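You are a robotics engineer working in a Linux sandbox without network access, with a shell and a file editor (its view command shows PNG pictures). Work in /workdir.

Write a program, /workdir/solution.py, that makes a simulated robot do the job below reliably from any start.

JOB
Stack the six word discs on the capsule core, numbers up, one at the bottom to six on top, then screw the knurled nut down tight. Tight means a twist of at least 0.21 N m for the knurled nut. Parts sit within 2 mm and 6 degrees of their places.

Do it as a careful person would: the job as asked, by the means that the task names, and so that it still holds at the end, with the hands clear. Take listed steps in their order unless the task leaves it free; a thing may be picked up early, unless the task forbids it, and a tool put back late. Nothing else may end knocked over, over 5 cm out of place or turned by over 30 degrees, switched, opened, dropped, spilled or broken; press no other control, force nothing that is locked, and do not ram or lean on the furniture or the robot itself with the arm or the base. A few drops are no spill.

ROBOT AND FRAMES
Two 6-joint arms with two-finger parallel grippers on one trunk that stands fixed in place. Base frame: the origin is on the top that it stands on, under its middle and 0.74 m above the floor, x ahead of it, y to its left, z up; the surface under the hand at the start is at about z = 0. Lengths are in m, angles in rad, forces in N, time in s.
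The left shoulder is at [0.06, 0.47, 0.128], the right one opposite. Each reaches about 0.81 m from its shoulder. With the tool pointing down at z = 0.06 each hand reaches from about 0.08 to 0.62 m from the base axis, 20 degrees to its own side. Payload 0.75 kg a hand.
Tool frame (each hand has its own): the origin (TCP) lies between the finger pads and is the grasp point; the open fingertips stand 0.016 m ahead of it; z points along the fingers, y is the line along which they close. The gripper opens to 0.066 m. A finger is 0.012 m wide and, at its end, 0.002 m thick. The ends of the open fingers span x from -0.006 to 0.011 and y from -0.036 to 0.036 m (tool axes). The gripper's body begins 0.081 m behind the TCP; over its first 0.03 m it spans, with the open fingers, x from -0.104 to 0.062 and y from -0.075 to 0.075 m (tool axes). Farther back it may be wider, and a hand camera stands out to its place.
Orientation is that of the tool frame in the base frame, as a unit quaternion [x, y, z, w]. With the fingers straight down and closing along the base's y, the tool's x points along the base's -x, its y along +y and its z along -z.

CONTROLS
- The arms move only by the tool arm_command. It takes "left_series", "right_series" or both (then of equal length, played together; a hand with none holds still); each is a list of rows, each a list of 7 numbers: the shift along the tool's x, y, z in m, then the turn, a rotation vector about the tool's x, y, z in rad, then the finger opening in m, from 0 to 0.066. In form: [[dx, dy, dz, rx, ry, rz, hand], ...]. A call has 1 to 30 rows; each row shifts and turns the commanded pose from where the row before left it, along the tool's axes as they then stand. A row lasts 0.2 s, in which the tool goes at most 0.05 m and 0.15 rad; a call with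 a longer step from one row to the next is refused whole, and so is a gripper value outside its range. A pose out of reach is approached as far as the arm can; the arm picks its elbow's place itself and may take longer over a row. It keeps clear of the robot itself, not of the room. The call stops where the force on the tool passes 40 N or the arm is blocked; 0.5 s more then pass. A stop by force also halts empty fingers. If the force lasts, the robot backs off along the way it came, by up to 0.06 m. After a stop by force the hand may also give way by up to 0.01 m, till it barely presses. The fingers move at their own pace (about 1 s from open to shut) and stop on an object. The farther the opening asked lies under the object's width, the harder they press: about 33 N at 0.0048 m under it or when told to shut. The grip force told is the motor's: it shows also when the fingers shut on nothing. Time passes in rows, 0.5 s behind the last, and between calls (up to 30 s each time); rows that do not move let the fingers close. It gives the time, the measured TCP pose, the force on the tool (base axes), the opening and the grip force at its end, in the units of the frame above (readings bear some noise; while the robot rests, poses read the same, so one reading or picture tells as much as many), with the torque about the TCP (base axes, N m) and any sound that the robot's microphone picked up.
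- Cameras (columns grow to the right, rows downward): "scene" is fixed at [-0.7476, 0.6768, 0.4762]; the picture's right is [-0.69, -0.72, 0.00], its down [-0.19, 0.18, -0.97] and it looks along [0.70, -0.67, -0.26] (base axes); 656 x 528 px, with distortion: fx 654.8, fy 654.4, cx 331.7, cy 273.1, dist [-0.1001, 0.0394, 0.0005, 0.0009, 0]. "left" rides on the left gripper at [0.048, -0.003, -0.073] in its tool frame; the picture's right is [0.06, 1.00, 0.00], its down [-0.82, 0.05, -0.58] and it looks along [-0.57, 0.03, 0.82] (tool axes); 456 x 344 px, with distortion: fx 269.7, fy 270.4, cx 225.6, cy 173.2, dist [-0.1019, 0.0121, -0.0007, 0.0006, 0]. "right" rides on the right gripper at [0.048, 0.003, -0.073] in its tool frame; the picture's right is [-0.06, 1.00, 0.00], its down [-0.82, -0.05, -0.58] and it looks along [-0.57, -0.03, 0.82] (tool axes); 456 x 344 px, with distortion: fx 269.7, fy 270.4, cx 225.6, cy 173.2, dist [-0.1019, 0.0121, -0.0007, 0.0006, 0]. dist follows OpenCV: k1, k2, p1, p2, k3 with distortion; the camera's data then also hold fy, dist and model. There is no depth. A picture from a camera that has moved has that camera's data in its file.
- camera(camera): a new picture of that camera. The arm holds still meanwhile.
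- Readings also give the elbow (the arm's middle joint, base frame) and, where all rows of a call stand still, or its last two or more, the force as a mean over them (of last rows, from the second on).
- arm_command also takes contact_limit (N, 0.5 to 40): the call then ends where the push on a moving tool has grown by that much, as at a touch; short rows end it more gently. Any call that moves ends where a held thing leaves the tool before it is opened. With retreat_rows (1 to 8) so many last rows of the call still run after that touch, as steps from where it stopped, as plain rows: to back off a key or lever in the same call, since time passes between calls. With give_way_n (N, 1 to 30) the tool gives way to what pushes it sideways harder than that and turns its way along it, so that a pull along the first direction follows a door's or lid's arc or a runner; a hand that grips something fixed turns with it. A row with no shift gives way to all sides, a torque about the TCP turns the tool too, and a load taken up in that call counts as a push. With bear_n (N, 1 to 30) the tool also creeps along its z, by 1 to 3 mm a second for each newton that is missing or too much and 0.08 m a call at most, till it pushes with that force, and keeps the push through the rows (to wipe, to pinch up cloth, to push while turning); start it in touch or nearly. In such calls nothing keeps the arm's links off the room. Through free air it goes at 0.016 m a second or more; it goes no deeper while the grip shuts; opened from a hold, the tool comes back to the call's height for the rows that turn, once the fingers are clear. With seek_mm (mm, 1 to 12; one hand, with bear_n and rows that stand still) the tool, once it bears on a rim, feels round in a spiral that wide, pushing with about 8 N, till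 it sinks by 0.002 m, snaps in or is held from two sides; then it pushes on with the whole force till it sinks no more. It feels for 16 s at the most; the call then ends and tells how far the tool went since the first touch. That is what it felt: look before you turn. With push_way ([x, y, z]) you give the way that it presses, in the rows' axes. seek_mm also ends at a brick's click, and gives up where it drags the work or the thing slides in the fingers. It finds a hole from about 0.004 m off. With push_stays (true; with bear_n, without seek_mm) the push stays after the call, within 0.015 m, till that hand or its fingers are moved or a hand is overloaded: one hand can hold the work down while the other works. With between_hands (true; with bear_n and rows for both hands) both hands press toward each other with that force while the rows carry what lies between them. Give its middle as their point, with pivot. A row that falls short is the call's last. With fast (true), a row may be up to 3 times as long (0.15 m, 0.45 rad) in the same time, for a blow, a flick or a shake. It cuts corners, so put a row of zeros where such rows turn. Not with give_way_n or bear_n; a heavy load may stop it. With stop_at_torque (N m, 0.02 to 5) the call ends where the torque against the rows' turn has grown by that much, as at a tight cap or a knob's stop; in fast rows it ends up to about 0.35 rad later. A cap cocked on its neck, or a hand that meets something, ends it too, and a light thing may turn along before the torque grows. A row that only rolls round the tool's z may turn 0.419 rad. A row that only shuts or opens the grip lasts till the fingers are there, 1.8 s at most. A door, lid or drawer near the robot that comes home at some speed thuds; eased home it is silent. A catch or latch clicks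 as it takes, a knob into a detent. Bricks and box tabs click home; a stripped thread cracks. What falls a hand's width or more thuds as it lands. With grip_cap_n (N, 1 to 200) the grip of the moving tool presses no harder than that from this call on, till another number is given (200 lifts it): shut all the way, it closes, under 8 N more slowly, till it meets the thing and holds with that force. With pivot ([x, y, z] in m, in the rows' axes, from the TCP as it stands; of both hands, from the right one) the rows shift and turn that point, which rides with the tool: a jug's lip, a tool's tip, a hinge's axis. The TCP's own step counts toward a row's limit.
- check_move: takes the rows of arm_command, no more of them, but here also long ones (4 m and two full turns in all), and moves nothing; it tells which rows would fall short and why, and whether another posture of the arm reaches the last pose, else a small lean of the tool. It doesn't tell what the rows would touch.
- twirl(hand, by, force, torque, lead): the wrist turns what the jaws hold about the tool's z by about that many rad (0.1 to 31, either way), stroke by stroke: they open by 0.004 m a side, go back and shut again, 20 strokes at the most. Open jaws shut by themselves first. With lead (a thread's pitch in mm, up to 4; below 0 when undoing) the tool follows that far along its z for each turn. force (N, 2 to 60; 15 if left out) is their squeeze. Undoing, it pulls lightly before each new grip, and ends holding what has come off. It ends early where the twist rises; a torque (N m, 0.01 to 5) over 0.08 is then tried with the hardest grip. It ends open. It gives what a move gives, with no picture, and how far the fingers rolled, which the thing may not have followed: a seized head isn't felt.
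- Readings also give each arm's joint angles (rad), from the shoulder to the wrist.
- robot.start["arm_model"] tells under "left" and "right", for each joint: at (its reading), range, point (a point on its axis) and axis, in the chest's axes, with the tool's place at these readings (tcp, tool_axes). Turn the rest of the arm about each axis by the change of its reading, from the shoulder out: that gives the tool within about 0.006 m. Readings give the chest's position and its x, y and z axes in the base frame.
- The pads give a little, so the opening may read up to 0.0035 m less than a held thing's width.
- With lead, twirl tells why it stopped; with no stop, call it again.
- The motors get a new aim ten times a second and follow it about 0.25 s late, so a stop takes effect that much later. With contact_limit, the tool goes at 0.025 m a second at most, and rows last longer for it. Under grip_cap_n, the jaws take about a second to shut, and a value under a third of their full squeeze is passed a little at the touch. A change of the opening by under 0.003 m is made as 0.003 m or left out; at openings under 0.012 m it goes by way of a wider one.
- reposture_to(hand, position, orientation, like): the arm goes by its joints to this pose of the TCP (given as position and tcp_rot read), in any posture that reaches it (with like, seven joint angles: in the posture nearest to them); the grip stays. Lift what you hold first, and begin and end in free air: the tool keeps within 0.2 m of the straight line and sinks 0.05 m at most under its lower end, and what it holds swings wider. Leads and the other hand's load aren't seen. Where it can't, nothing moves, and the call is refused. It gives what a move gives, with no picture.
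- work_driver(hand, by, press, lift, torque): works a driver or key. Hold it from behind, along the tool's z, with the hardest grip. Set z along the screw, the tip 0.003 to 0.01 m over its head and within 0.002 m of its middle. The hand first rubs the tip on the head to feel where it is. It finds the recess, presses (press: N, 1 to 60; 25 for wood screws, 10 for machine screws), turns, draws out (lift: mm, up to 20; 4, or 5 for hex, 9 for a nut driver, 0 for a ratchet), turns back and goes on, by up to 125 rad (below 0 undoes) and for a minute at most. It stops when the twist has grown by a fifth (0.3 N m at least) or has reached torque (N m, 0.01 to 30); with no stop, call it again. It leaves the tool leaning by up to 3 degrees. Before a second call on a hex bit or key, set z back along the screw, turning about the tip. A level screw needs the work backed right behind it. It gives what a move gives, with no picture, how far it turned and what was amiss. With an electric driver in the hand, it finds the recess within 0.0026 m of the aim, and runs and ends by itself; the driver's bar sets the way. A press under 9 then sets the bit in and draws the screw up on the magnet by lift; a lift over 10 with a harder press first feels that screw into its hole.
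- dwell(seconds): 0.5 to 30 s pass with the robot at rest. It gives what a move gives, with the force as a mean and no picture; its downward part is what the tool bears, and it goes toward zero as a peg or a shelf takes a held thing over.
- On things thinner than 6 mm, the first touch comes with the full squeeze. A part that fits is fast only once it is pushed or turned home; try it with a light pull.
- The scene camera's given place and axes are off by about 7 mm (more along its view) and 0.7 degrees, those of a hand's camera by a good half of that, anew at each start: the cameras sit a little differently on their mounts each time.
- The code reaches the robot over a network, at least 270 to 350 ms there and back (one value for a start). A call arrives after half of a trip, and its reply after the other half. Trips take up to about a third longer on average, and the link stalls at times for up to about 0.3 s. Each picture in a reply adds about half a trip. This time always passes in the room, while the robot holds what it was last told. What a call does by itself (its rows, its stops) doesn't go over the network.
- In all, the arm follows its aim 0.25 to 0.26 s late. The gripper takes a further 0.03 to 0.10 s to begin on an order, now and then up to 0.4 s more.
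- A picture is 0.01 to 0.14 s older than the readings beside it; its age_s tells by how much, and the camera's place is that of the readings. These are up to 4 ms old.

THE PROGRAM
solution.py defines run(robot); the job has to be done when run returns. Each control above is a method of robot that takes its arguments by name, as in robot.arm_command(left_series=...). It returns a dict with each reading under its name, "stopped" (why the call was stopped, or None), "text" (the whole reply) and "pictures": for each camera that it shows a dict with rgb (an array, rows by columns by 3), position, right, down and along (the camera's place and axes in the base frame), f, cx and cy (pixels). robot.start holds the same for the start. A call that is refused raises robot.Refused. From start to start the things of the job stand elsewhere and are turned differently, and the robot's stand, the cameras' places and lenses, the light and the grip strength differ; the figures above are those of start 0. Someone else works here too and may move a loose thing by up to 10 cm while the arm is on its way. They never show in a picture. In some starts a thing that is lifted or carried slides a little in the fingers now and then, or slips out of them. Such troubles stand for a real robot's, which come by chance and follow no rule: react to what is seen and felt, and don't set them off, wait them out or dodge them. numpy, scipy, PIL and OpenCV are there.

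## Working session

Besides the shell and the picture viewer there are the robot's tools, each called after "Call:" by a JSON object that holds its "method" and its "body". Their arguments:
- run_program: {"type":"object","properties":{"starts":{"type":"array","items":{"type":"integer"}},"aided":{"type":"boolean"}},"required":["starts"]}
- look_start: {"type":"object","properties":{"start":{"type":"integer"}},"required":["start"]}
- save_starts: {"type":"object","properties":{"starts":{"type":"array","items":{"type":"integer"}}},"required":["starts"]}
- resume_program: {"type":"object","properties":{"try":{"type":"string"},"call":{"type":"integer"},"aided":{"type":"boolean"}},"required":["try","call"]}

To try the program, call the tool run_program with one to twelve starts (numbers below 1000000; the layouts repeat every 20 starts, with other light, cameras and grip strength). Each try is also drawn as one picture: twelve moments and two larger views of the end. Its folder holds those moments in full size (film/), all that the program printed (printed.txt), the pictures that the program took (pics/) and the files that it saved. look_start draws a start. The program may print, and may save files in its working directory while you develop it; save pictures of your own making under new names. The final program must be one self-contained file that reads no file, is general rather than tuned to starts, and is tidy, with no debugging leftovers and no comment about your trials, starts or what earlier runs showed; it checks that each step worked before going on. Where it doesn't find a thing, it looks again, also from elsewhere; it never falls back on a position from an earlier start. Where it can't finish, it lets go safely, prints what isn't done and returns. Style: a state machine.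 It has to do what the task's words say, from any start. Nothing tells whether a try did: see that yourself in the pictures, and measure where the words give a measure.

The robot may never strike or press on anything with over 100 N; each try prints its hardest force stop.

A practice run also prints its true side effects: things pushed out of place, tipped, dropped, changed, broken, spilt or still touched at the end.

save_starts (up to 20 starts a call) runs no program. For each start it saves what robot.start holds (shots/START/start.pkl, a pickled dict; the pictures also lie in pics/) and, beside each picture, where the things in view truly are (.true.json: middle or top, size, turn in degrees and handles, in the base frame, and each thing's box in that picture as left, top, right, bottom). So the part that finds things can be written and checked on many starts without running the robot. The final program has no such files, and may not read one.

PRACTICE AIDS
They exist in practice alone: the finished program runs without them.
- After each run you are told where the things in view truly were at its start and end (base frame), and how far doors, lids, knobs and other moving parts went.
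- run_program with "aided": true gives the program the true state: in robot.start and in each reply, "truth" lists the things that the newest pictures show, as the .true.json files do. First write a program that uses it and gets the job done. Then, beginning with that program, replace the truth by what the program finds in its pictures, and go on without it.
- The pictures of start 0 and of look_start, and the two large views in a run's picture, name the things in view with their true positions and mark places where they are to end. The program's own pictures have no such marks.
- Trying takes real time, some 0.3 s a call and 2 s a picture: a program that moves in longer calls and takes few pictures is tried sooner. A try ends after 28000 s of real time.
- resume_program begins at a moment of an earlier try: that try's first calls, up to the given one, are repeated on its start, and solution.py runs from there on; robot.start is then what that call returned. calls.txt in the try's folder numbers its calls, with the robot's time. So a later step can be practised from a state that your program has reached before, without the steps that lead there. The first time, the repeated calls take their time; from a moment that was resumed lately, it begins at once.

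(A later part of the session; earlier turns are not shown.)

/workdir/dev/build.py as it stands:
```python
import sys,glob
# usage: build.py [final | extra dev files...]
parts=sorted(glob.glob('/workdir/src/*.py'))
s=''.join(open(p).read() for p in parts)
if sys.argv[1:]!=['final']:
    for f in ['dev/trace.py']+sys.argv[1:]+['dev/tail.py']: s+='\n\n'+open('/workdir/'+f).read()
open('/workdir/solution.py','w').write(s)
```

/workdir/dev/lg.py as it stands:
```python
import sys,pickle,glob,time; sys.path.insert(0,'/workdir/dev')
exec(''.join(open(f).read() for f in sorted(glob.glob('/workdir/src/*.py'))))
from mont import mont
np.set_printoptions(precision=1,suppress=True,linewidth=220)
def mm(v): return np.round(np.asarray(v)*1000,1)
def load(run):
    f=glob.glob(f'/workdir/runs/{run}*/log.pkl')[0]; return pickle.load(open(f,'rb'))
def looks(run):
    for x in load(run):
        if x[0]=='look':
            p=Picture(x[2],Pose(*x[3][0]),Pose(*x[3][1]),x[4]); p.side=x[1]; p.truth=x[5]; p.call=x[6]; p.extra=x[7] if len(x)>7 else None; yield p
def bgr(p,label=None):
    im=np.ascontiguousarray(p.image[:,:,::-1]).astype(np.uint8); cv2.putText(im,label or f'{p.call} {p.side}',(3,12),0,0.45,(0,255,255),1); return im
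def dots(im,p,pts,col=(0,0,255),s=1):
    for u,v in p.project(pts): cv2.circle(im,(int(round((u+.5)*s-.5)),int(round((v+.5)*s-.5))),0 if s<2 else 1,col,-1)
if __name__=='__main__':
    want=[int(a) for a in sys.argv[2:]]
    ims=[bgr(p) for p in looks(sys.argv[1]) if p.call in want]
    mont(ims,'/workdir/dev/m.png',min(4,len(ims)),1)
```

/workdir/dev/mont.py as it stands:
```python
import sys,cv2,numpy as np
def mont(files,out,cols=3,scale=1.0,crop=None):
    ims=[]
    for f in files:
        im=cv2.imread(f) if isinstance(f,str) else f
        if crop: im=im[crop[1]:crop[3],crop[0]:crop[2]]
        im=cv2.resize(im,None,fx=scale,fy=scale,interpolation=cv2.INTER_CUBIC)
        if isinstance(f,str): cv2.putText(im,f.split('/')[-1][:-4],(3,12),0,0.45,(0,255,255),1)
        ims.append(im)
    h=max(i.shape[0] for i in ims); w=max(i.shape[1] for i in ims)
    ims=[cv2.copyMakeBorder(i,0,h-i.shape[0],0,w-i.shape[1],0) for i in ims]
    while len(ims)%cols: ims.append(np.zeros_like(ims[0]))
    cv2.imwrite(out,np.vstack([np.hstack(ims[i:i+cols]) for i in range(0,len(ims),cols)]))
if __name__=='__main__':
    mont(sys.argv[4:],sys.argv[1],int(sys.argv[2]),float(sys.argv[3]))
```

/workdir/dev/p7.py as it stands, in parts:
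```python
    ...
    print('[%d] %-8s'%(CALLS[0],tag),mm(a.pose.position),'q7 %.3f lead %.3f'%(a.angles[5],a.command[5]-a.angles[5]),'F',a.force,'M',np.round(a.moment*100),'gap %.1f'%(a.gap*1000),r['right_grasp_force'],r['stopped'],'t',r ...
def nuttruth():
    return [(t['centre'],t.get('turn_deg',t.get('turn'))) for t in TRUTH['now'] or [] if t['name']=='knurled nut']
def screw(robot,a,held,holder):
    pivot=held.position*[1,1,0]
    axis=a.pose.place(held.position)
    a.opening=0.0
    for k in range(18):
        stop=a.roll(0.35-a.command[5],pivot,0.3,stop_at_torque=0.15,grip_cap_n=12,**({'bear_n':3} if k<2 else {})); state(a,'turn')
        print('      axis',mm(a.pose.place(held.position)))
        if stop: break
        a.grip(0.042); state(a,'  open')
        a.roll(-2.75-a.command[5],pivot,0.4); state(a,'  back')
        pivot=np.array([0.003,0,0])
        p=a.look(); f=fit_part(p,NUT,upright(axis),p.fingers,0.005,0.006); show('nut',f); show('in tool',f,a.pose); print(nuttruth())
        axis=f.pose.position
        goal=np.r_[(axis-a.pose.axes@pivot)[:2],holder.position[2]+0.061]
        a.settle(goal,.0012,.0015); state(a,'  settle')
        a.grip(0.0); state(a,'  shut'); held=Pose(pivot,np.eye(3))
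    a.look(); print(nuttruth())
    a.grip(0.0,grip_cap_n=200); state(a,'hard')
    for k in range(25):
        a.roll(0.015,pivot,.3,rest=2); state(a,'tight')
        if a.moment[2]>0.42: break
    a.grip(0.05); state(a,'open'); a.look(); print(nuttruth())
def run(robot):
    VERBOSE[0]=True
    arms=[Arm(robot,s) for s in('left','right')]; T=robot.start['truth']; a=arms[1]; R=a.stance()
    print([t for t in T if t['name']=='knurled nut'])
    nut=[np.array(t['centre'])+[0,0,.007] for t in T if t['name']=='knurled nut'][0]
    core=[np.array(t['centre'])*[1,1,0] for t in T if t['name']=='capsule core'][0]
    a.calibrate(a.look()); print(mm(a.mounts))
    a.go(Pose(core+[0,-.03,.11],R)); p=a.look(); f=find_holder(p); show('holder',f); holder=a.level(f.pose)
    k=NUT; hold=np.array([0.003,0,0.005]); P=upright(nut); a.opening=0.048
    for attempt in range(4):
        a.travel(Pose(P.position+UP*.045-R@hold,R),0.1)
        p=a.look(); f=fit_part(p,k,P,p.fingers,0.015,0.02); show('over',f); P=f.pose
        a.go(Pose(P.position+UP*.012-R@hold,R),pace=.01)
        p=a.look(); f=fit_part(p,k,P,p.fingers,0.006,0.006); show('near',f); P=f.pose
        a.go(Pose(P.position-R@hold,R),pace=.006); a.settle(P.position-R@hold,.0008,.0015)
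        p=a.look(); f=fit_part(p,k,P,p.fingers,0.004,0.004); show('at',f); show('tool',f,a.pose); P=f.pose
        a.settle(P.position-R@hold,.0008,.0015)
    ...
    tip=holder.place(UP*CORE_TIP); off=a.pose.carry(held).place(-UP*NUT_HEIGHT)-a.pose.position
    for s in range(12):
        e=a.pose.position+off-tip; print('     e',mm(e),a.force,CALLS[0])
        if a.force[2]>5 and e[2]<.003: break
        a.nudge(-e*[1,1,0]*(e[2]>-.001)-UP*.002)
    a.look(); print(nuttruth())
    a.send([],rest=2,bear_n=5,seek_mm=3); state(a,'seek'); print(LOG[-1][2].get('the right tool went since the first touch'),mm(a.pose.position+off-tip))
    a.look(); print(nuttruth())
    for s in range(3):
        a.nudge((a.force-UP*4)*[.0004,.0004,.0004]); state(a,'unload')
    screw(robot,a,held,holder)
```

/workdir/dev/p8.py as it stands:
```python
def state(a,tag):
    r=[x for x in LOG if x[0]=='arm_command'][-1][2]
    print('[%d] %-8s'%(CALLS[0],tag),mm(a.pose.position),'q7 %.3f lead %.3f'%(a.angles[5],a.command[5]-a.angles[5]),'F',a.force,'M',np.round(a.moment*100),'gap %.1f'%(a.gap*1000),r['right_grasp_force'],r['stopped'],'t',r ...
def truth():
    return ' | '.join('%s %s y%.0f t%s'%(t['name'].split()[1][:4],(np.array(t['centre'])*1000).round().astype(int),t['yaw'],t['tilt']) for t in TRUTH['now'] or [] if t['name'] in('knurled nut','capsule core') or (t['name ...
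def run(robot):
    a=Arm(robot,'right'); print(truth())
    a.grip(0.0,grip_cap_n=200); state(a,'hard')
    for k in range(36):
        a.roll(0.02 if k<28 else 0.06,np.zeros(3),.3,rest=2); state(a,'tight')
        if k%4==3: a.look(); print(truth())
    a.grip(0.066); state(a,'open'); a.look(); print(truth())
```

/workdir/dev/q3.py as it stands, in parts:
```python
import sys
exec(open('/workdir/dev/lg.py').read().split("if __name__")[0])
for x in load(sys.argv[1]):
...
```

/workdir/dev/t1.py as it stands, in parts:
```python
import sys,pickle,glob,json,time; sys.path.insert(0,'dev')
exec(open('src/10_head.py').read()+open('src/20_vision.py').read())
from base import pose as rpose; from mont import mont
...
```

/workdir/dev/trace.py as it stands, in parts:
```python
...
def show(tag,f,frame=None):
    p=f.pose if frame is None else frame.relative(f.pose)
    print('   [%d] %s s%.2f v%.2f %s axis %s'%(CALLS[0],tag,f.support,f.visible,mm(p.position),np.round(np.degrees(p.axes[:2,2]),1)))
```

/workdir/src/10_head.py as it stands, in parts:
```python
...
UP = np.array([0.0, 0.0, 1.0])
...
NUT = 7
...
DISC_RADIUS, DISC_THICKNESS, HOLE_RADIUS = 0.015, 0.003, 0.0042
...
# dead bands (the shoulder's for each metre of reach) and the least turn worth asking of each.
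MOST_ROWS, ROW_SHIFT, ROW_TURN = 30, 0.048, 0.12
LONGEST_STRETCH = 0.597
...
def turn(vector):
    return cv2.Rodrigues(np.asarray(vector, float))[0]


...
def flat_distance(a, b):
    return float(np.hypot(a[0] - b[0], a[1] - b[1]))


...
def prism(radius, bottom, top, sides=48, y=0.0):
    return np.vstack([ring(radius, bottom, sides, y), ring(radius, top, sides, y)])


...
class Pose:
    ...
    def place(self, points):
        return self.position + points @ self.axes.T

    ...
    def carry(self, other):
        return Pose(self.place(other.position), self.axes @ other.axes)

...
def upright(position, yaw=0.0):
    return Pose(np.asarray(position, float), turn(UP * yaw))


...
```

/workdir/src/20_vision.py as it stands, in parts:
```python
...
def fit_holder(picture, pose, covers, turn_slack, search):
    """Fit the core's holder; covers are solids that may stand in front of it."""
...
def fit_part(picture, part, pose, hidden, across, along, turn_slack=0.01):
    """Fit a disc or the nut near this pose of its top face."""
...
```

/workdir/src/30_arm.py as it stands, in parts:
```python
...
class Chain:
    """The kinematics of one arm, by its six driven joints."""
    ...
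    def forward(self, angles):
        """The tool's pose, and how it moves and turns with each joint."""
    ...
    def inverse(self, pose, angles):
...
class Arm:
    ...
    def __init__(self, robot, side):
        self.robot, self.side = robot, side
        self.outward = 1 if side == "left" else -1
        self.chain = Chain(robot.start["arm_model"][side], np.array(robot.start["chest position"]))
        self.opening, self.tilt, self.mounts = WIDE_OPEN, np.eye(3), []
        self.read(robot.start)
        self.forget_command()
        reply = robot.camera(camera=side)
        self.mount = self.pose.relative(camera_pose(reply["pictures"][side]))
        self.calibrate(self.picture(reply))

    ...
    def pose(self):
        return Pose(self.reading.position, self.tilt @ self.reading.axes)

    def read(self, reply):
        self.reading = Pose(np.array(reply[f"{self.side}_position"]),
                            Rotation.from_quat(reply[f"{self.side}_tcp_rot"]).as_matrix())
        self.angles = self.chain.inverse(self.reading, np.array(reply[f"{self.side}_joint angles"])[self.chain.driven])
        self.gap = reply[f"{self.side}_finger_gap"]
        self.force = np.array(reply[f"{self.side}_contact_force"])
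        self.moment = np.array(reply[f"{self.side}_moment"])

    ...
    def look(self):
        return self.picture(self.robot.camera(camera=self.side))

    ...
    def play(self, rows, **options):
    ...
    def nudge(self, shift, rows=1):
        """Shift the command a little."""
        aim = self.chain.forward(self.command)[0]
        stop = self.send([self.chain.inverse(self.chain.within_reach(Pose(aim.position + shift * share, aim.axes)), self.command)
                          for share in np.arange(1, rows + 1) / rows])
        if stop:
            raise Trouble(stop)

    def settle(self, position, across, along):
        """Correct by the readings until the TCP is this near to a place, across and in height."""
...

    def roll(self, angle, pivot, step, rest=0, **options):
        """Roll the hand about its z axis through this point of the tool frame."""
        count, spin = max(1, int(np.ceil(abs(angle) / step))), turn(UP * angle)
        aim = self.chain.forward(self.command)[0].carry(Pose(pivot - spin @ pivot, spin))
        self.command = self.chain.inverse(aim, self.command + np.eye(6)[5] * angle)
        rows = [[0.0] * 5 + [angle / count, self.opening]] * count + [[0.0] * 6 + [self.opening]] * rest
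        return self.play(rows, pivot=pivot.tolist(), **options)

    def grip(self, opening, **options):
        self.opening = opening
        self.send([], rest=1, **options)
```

```bash
cd /workdir && cat > dev/k4.py <<'E'
import sys
exec(open('/workdir/dev/lg.py').read().split("if __name__")[0])
np.set_printoptions(precision=3)
def series(run,side):
    L=load(run); st=L[0][1]; ch=Chain(st['arm_model'][side],np.array(st['chest position']))
    def rd(r):
        P=Pose(np.array(r[side+'_position']),Rotation.from_quat(r[side+'_tcp_rot']).as_matrix())
        return P,ch.inverse(P,np.array(r[side+'_joint angles'])[ch.driven])
    aim,q=rd(st); out=[]
    for x in L:
        if x[0]!='arm_command' or side+'_series' not in x[1]: continue
        if x[2]['stopped'] or len(x[1])>1: break
        for row in x[1][side+'_series']: aim=aim.carry(Pose(np.array(row[:3]),turn(row[3:6])))
        P,q=rd(x[2]); c=ch.inverse(aim,q); J=ch.forward(q)[1]
        tau=J.T@np.r_[x[2][side+'_contact_force'],x[2][side+'_moment']]
        out.append(np.r_[c-q,tau,q,flat_distance(P.position,ch.shoulder),P.position[2]])
    return np.array(out)
if __name__=='__main__':
  ims=[]
  for run,side in [('009','left'),('008','left'),('007','left'),('015','right'),('006_start30','left'),('006_start30','right')]:
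    D=series(run,side); print(run,side,len(D))
    if len(D)<8: continue
    row=[]
    for j in range(6):
        A=np.c_[D[:,j],np.ones(len(D))]; k=np.linalg.lstsq(A,D[:,6+j],rcond=None)[0]; res=D[:,6+j]-A@k
        print('  j%d kp %.1f zero at %.4f  rms %.3f (%.4f rad) tau range %.2f %.2f'%(j,-k[0],-k[1]/k[0],res.std(),res.std()/abs(k[0]),*np.percentile(D[:,6+j],[5,95])))
        im=np.full((220,280,3),255,np.uint8); x=D[:,j]; y=D[:,6+j]
        for u,v in zip((x-x.min())/np.ptp(x)*260+10,(y-y.min())/np.ptp(y)*190+20): cv2.circle(im,(int(u),int(v)),2,(0,0,0),-1)
        cv2.putText(im,'%s j%d x %.3f..%.3f y %.2f..%.2f'%(run[:3],j,x.min(),x.max(),y.min(),y.max()),(2,12),0,.38,(0,0,255),1); row.append(im)
    ims.append(np.hstack(row))
  cv2.imwrite('/workdir/dev/m.png',np.vstack(ims))
E
python dev/k4.py
```

```text
009 left 118
  j0 kp 12.8 zero at -0.0032  rms 0.245 (0.0191 rad) tau range -0.45 0.35
  j1 kp -12.7 zero at 0.0363  rms 0.810 (0.0638 rad) tau range -1.58 0.84
  j2 kp 61.7 zero at -0.0023  rms 1.596 (0.0259 rad) tau range -3.60 1.97
  j3 kp 7.0 zero at 0.0060  rms 0.102 (0.0146 rad) tau range -0.16 0.16
  j4 kp -41.0 zero at 0.0080  rms 1.520 (0.0371 rad) tau range -3.29 1.71
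  j5 kp 2.1 zero at 0.0017  rms 0.020 (0.0095 rad) tau range -0.03 0.04
008 left 241
  j0 kp 32.2 zero at -0.0021  rms 0.299 (0.0093 rad) tau range -0.59 0.43
  j1 kp -3.3 zero at 0.1516  rms 0.885 (0.2686 rad) tau range -1.56 1.45
  j2 kp 69.2 zero at -0.0013  rms 1.614 (0.0233 rad) tau range -3.65 2.23
  j3 kp 12.3 zero at 0.0064  rms 0.116 (0.0095 rad) tau range -0.21 0.19
  j4 kp -70.3 zero at 0.0022  rms 1.579 (0.0225 rad) tau range -3.55 1.56
  j5 kp 1.3 zero at 0.0010  rms 0.023 (0.0172 rad) tau range -0.04 0.04
007 left 114
  j0 kp 11.4 zero at -0.0011  rms 0.225 (0.0198 rad) tau range -0.37 0.31
  j1 kp 62.6 zero at -0.0079  rms 0.437 (0.0070 rad) tau range -1.10 1.43
  j2 kp 34.1 zero at -0.0016  rms 0.820 (0.0241 rad) tau range -1.57 1.19
  j3 kp 12.3 zero at 0.0090  rms 0.113 (0.0092 rad) tau range -0.18 0.19
  j4 kp 4.3 zero at -0.0142  rms 0.506 (0.1172 rad) tau range -0.88 0.80
  j5 kp 3.0 zero at -0.0015  rms 0.021 (0.0071 rad) tau range -0.04 0.04
015 right 21
  j0 kp 12.9 zero at 0.0023  rms 0.177 (0.0137 rad) tau range -0.30 0.32
  j1 kp 60.8 zero at -0.0059  rms 0.835 (0.0137 rad) tau range -1.26 0.97
  j2 kp 187.9 zero at 0.0033  rms 0.928 (0.0049 rad) tau range -1.21 2.36
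  j3 kp 4.8 zero at 0.0019  rms 0.103 (0.0213 rad) tau range -0.14 0.11
  j4 kp 82.8 zero at -0.0021  rms 0.756 (0.0091 rad) tau range -0.69 1.65
  j5 kp 10.6 zero at -0.0004  rms 0.025 (0.0024 rad) tau range -0.08 0.04
006_start30 left 129
  j0 kp 11.0 zero at -0.0003  rms 0.270 (0.0245 rad) tau range -0.44 0.45
  j1 kp -10.9 zero at -0.0280  rms 0.928 (0.0849 rad) tau range -1.38 1.77
  j2 kp 166.8 zero at 0.0008  rms 1.682 (0.0101 rad) tau range -3.65 3.15
  j3 kp 8.4 zero at 0.0086  rms 0.109 (0.0130 rad) tau range -0.19 0.20
  j4 kp -95.6 zero at 0.0023  rms 1.699 (0.0178 rad) tau range -3.12 2.56
  j5 kp 0.7 zero at 0.0008  rms 0.027 (0.0401 rad) tau range -0.04 0.04
006_start30 right 1
```

View /workdir/dev/m.png

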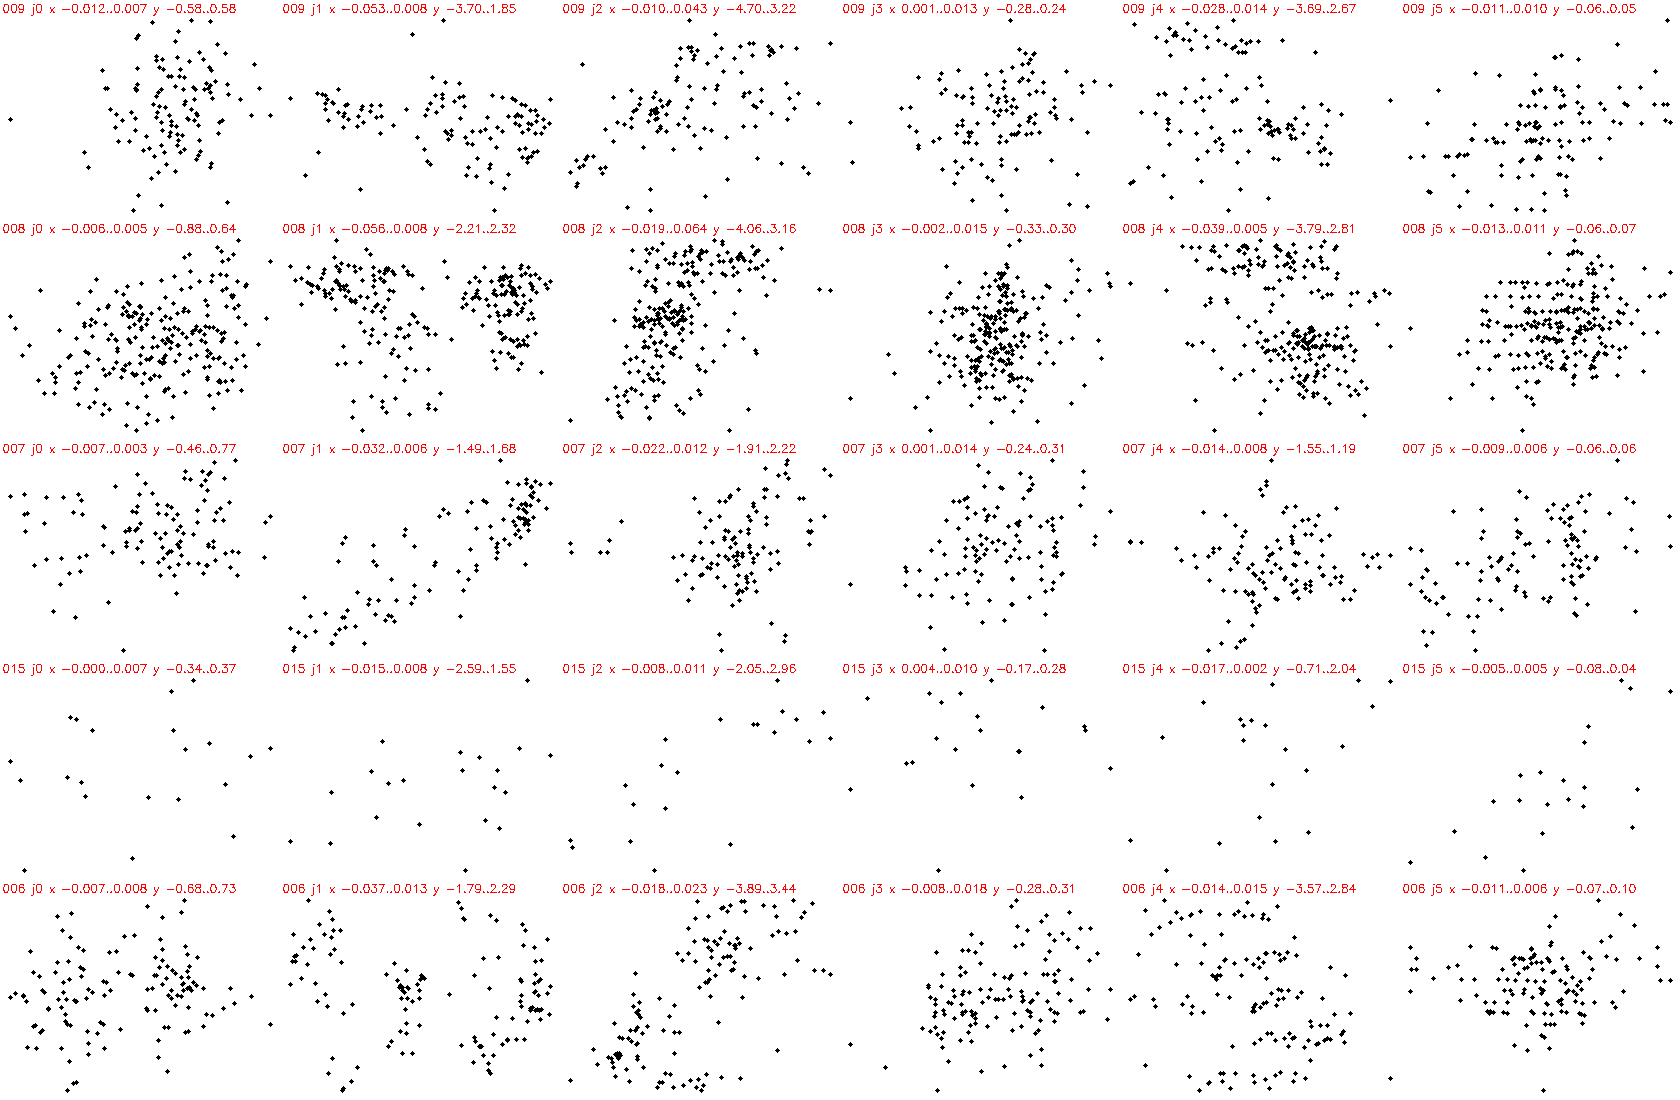

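```bash
cd /workdir && python - <<'E'
s=open('src/30_arm.py').read()
a=s.index('    def roll(self'); b=s.index('    def grip(self')
s=s[:a]+'''    def roll(self, angle, step=ROW_ROLL, rest=0, **options):
        """Turn the wrist alone; gives the reason of a stop, or None."""
        count = max(1, int(np.ceil(abs(angle) / step)))
        self.command = self.command + np.eye(6)[5] * angle
        rows = [[0.0] * 5 + [angle / count, self.opening]] * count + [[0.0] * 6 + [self.opening]] * rest
        return self.play(rows, **options)

'''+s[b:]
open('src/30_arm.py','w').write(s)
s=open('src/10_head.py').read()
s=s.replace('MOST_ROWS, ROW_SHIFT, ROW_TURN = 30, 0.048, 0.12','MOST_ROWS, ROW_SHIFT, ROW_TURN, ROW_ROLL = 30, 0.048, 0.12, 0.4')
open('src/10_head.py','w').write(s)
p=open('dev/p7.py').read(); q=open('dev/p8.py').read()
head=q[:q.index('def run')]
run=p[p.index('def run'):].replace('nuttruth()','truth()').replace('hold=np.array([0.003,0,0.005])','hold=np.array([0.0015,0,0.005])')
run=run[:run.index('    for s in range(3):\n        a.nudge((a.force')]+'    screw(robot,a,held,holder)\n'
screw='''
def screw(robot,a,held,holder):
    hold=np.array([0.001,0,0]); turned=0
    def regrip():
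        nonlocal holder
        a.grip(0.066); state(a,'  open')
        a.roll(-2.7-a.angles[5]); state(a,'  back')
        top=holder.place(UP*(0.0606-min(turned,35)*0.0002))
        p=a.look(); f=fit_part(p,NUT,upright(top),p.fingers,0.007,0.005); show('nut',f); show('in tool',f,a.pose); print(truth())
        h=fit_holder(p,holder,[f.pose.place(prism(DISC_RADIUS,-.036,0))],0.005,0.005); show('holder',h); holder=h.pose; show('in holder',f,upright(holder.position))
        goal=np.r_[(f.pose.position-a.pose.axes@hold)[:2],holder.position[2]+0.059]
        a.settle(goal,.0012,.0015); state(a,'  settle')
    for k in range(18):
        q=a.angles[5]
        stop=a.roll(0.4-q,0.3,stop_at_torque=0.08,grip_cap_n=15,**({'bear_n':3} if k<2 else {})); state(a,'turn'); turned+=a.angles[5]-q; print('   turned %.1f'%turned)
        regrip()
        if stop: break
        a.grip(0.0); state(a,'  shut')
    a.grip(0.0,grip_cap_n=200); state(a,'hard')
    for k in range(24):
        a.roll(0.015 if k<16 else .05,rest=2); state(a,'tight')
        if k%4==3: a.look(); print(truth())
    a.grip(0.066); state(a,'open'); a.look(); print(truth())
'''
open('dev/p9.py','w').write(head+screw+run)
E
python dev/build.py dev/p9.py && python -c "import solution"
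```

```text
(no output)
```

Call:
{"method": "resume_program", "body": {"try": "009_start21", "call": 164, "aided": true}}

```text
start 21: the program ran to its end; ended at 512 s after 153 calls; force stops 0; side effects: none; picture: runs/017_start21/film.png
truly, at the start (base frame, m): word disc middle [0.22, 0.176, 0.019], turned -85.0 degrees; word disc middle [0.267, 0.105, 0.019], turned -103.0 degrees; word disc middle [0.231, 0.234, 0.019], turned -94.0 degrees; word disc middle [0.29, 0.223, 0.019], turned -121.0 degrees; word disc middle [0.208, 0.117, 0.019], turned -76.0 degrees; word disc middle [0.279, 0.164, 0.019], turned -112.0 degrees; knurled nut middle [0.269, -0.144, 0.007], turned 97.0 degrees; capsule core middle [0.285, -0.05, 0.028], turned -90.0 degrees; capsule leaflet middle [0.519, -0.158, 0.133], turned -82.0 degrees; disc stand middle [0.249, 0.17, 0.01], turned -101.0 degrees
truly, at the end (base frame, m): word disc middle [0.285, -0.05, 0.024], turned -83.0 degrees; word disc middle [0.285, -0.049, 0.026], turned -106.0 degrees; word disc middle [0.285, -0.05, 0.029], turned -97.0 degrees; word disc middle [0.285, -0.05, 0.032], turned -125.0 degrees; word disc middle [0.285, -0.05, 0.035], turned -78.0 degrees; word disc middle [0.285, -0.05, 0.038], turned -108.0 degrees; knurled nut middle [0.285, -0.05, 0.047], turned 157.0 degrees; capsule core middle [0.285, -0.05, 0.028], turned -92.0 degrees; disc stand middle [0.249, 0.17, 0.01], turned -101.0 degrees; capsule leaflet middle [0.519, -0.158, 0.133], turned -82.0 degrees
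 28] y-92 t0
[132] tight    [287.  -51.1  60.8] q7 -2.590 lead 0.030 F [-0.1 -3.3 -1.5] M [20. -6. 15.] gap 26.5 26.4 None t 485.3 []
[133] tight    [287.1 -51.2  60.8] q7 -2.578 lead 0.032 F [-1.8 -2.3 -3.1] M [ 30. -12.  23.] gap 26.5 27.0 None t 486.8 []
[134] tight    [287.  -51.2  60.8] q7 -2.568 lead 0.037 F [-0.5 -2.3 -2.7] M [29. -8. 20.] gap 26.5 27.0 None t 488.3 []
[135] tight    [287.  -51.2  60.8] q7 -2.548 lead 0.032 F [-1.6 -2.9 -3.2] M [33. -6. 24.] gap 26.5 27.0 None t 489.8 []
disc [285 -50  39] y-108 t0 | nut [285 -50  47] y167 t0 | core [285 -50  28] y-93 t0
[137] tight    [287.  -51.1  60.9] q7 -2.534 lead 0.034 F [-2.1 -3.7 -1.5] M [27. -5. 20.] gap 26.5 27.0 None t 491.8 []
[138] tight    [287.  -51.1  60.8] q7 -2.522 lead 0.036 F [1.9 3.  2.4] M [-14.  27.  22.] gap 26.5 26.7 None t 493.3 []
[139] tight    [287.  -51.1  60.8] q7 -2.506 lead 0.035 F [-0.7 -4.3  0. ] M [29. -8. 22.] gap 26.5 27.3 None t 494.8 []
[140] tight    [287.  -51.1  60.8] q7 -2.496 lead 0.040 F [-1.1 -3.9  0.7] M [ 32. -10.  24.] gap 26.5 27.0 None t 496.3 []
disc [285 -50  38] y-108 t1 | nut [285 -50  47] y164 t1 | core [285 -50  28] y-93 t1
[142] tight    [287.2 -51.1  60.8] q7 -2.441 lead 0.035 F [2.7 1.9 2.9] M [-15.  24.  25.] gap 26.5 27.1 None t 498.3 []
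[143] tight    [287.2 -51.1  60.8] q7 -2.400 lead 0.044 F [-1.3 -4.6 -0.2] M [30. -7. 31.] gap 26.5 27.4 None t 499.8 []
[144] tight    [287.5 -51.   60.7] q7 -2.351 lead 0.045 F [ 1.2 -1.2 -0.2] M [20. -6. 28.] gap 26.5 26.6 None t 501.3 []
[145] tight    [287.6 -51.1  60.7] q7 -2.299 lead 0.044 F [ 0.7  0.  -0.4] M [16.  2. 30.] gap 26.9 27.3 None t 502.7 []
disc [285 -50  38] y-108 t0 | nut [285 -50  47] y158 t0 | core [285 -50  28] y-93 t0
[147] tight    [287.8 -50.9  60.9] q7 -2.250 lead 0.044 F [-1.3 -3.5  0.8] M [21.  5. 29.] gap 26.9 27.2 None t 504.9 []
[148] tight    [288.3 -51.   60.9] q7 -2.202 lead 0.046 F [ 0.6 -0.3  0.3] M [14.  7. 31.] gap 26.9 26.9 None t 506.4 []
[149] tight    [289.3 -51.2  60.8] q7 -2.133 lead 0.027 F [ 1.9  1.5 -0.3] M [-2.  5. 17.] gap 26.9 27.1 None t 508.0 []
[150] tight    [290.  -51.6  60.9] q7 -2.084 lead 0.028 F [4.5 4.7 2.8] M [-16.  12.  16.] gap 26.5 26.9 None t 509.5 []
disc [285 -50  38] y-108 t1 | nut [285 -50  47] y157 t1 | core [285 -50  28] y-92 t1
[152] open     [287.2 -52.8  57.5] q7 -2.067 lead 0.012 F [2.6 5.2 0.4] M [-22.   3.   5.] gap 65.6 0.1 None t 511.5 []
disc [285 -50  38] y-108 t0 | nut [285 -50  47] y157 t0 | core [285 -50  28] y-92 t0
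```

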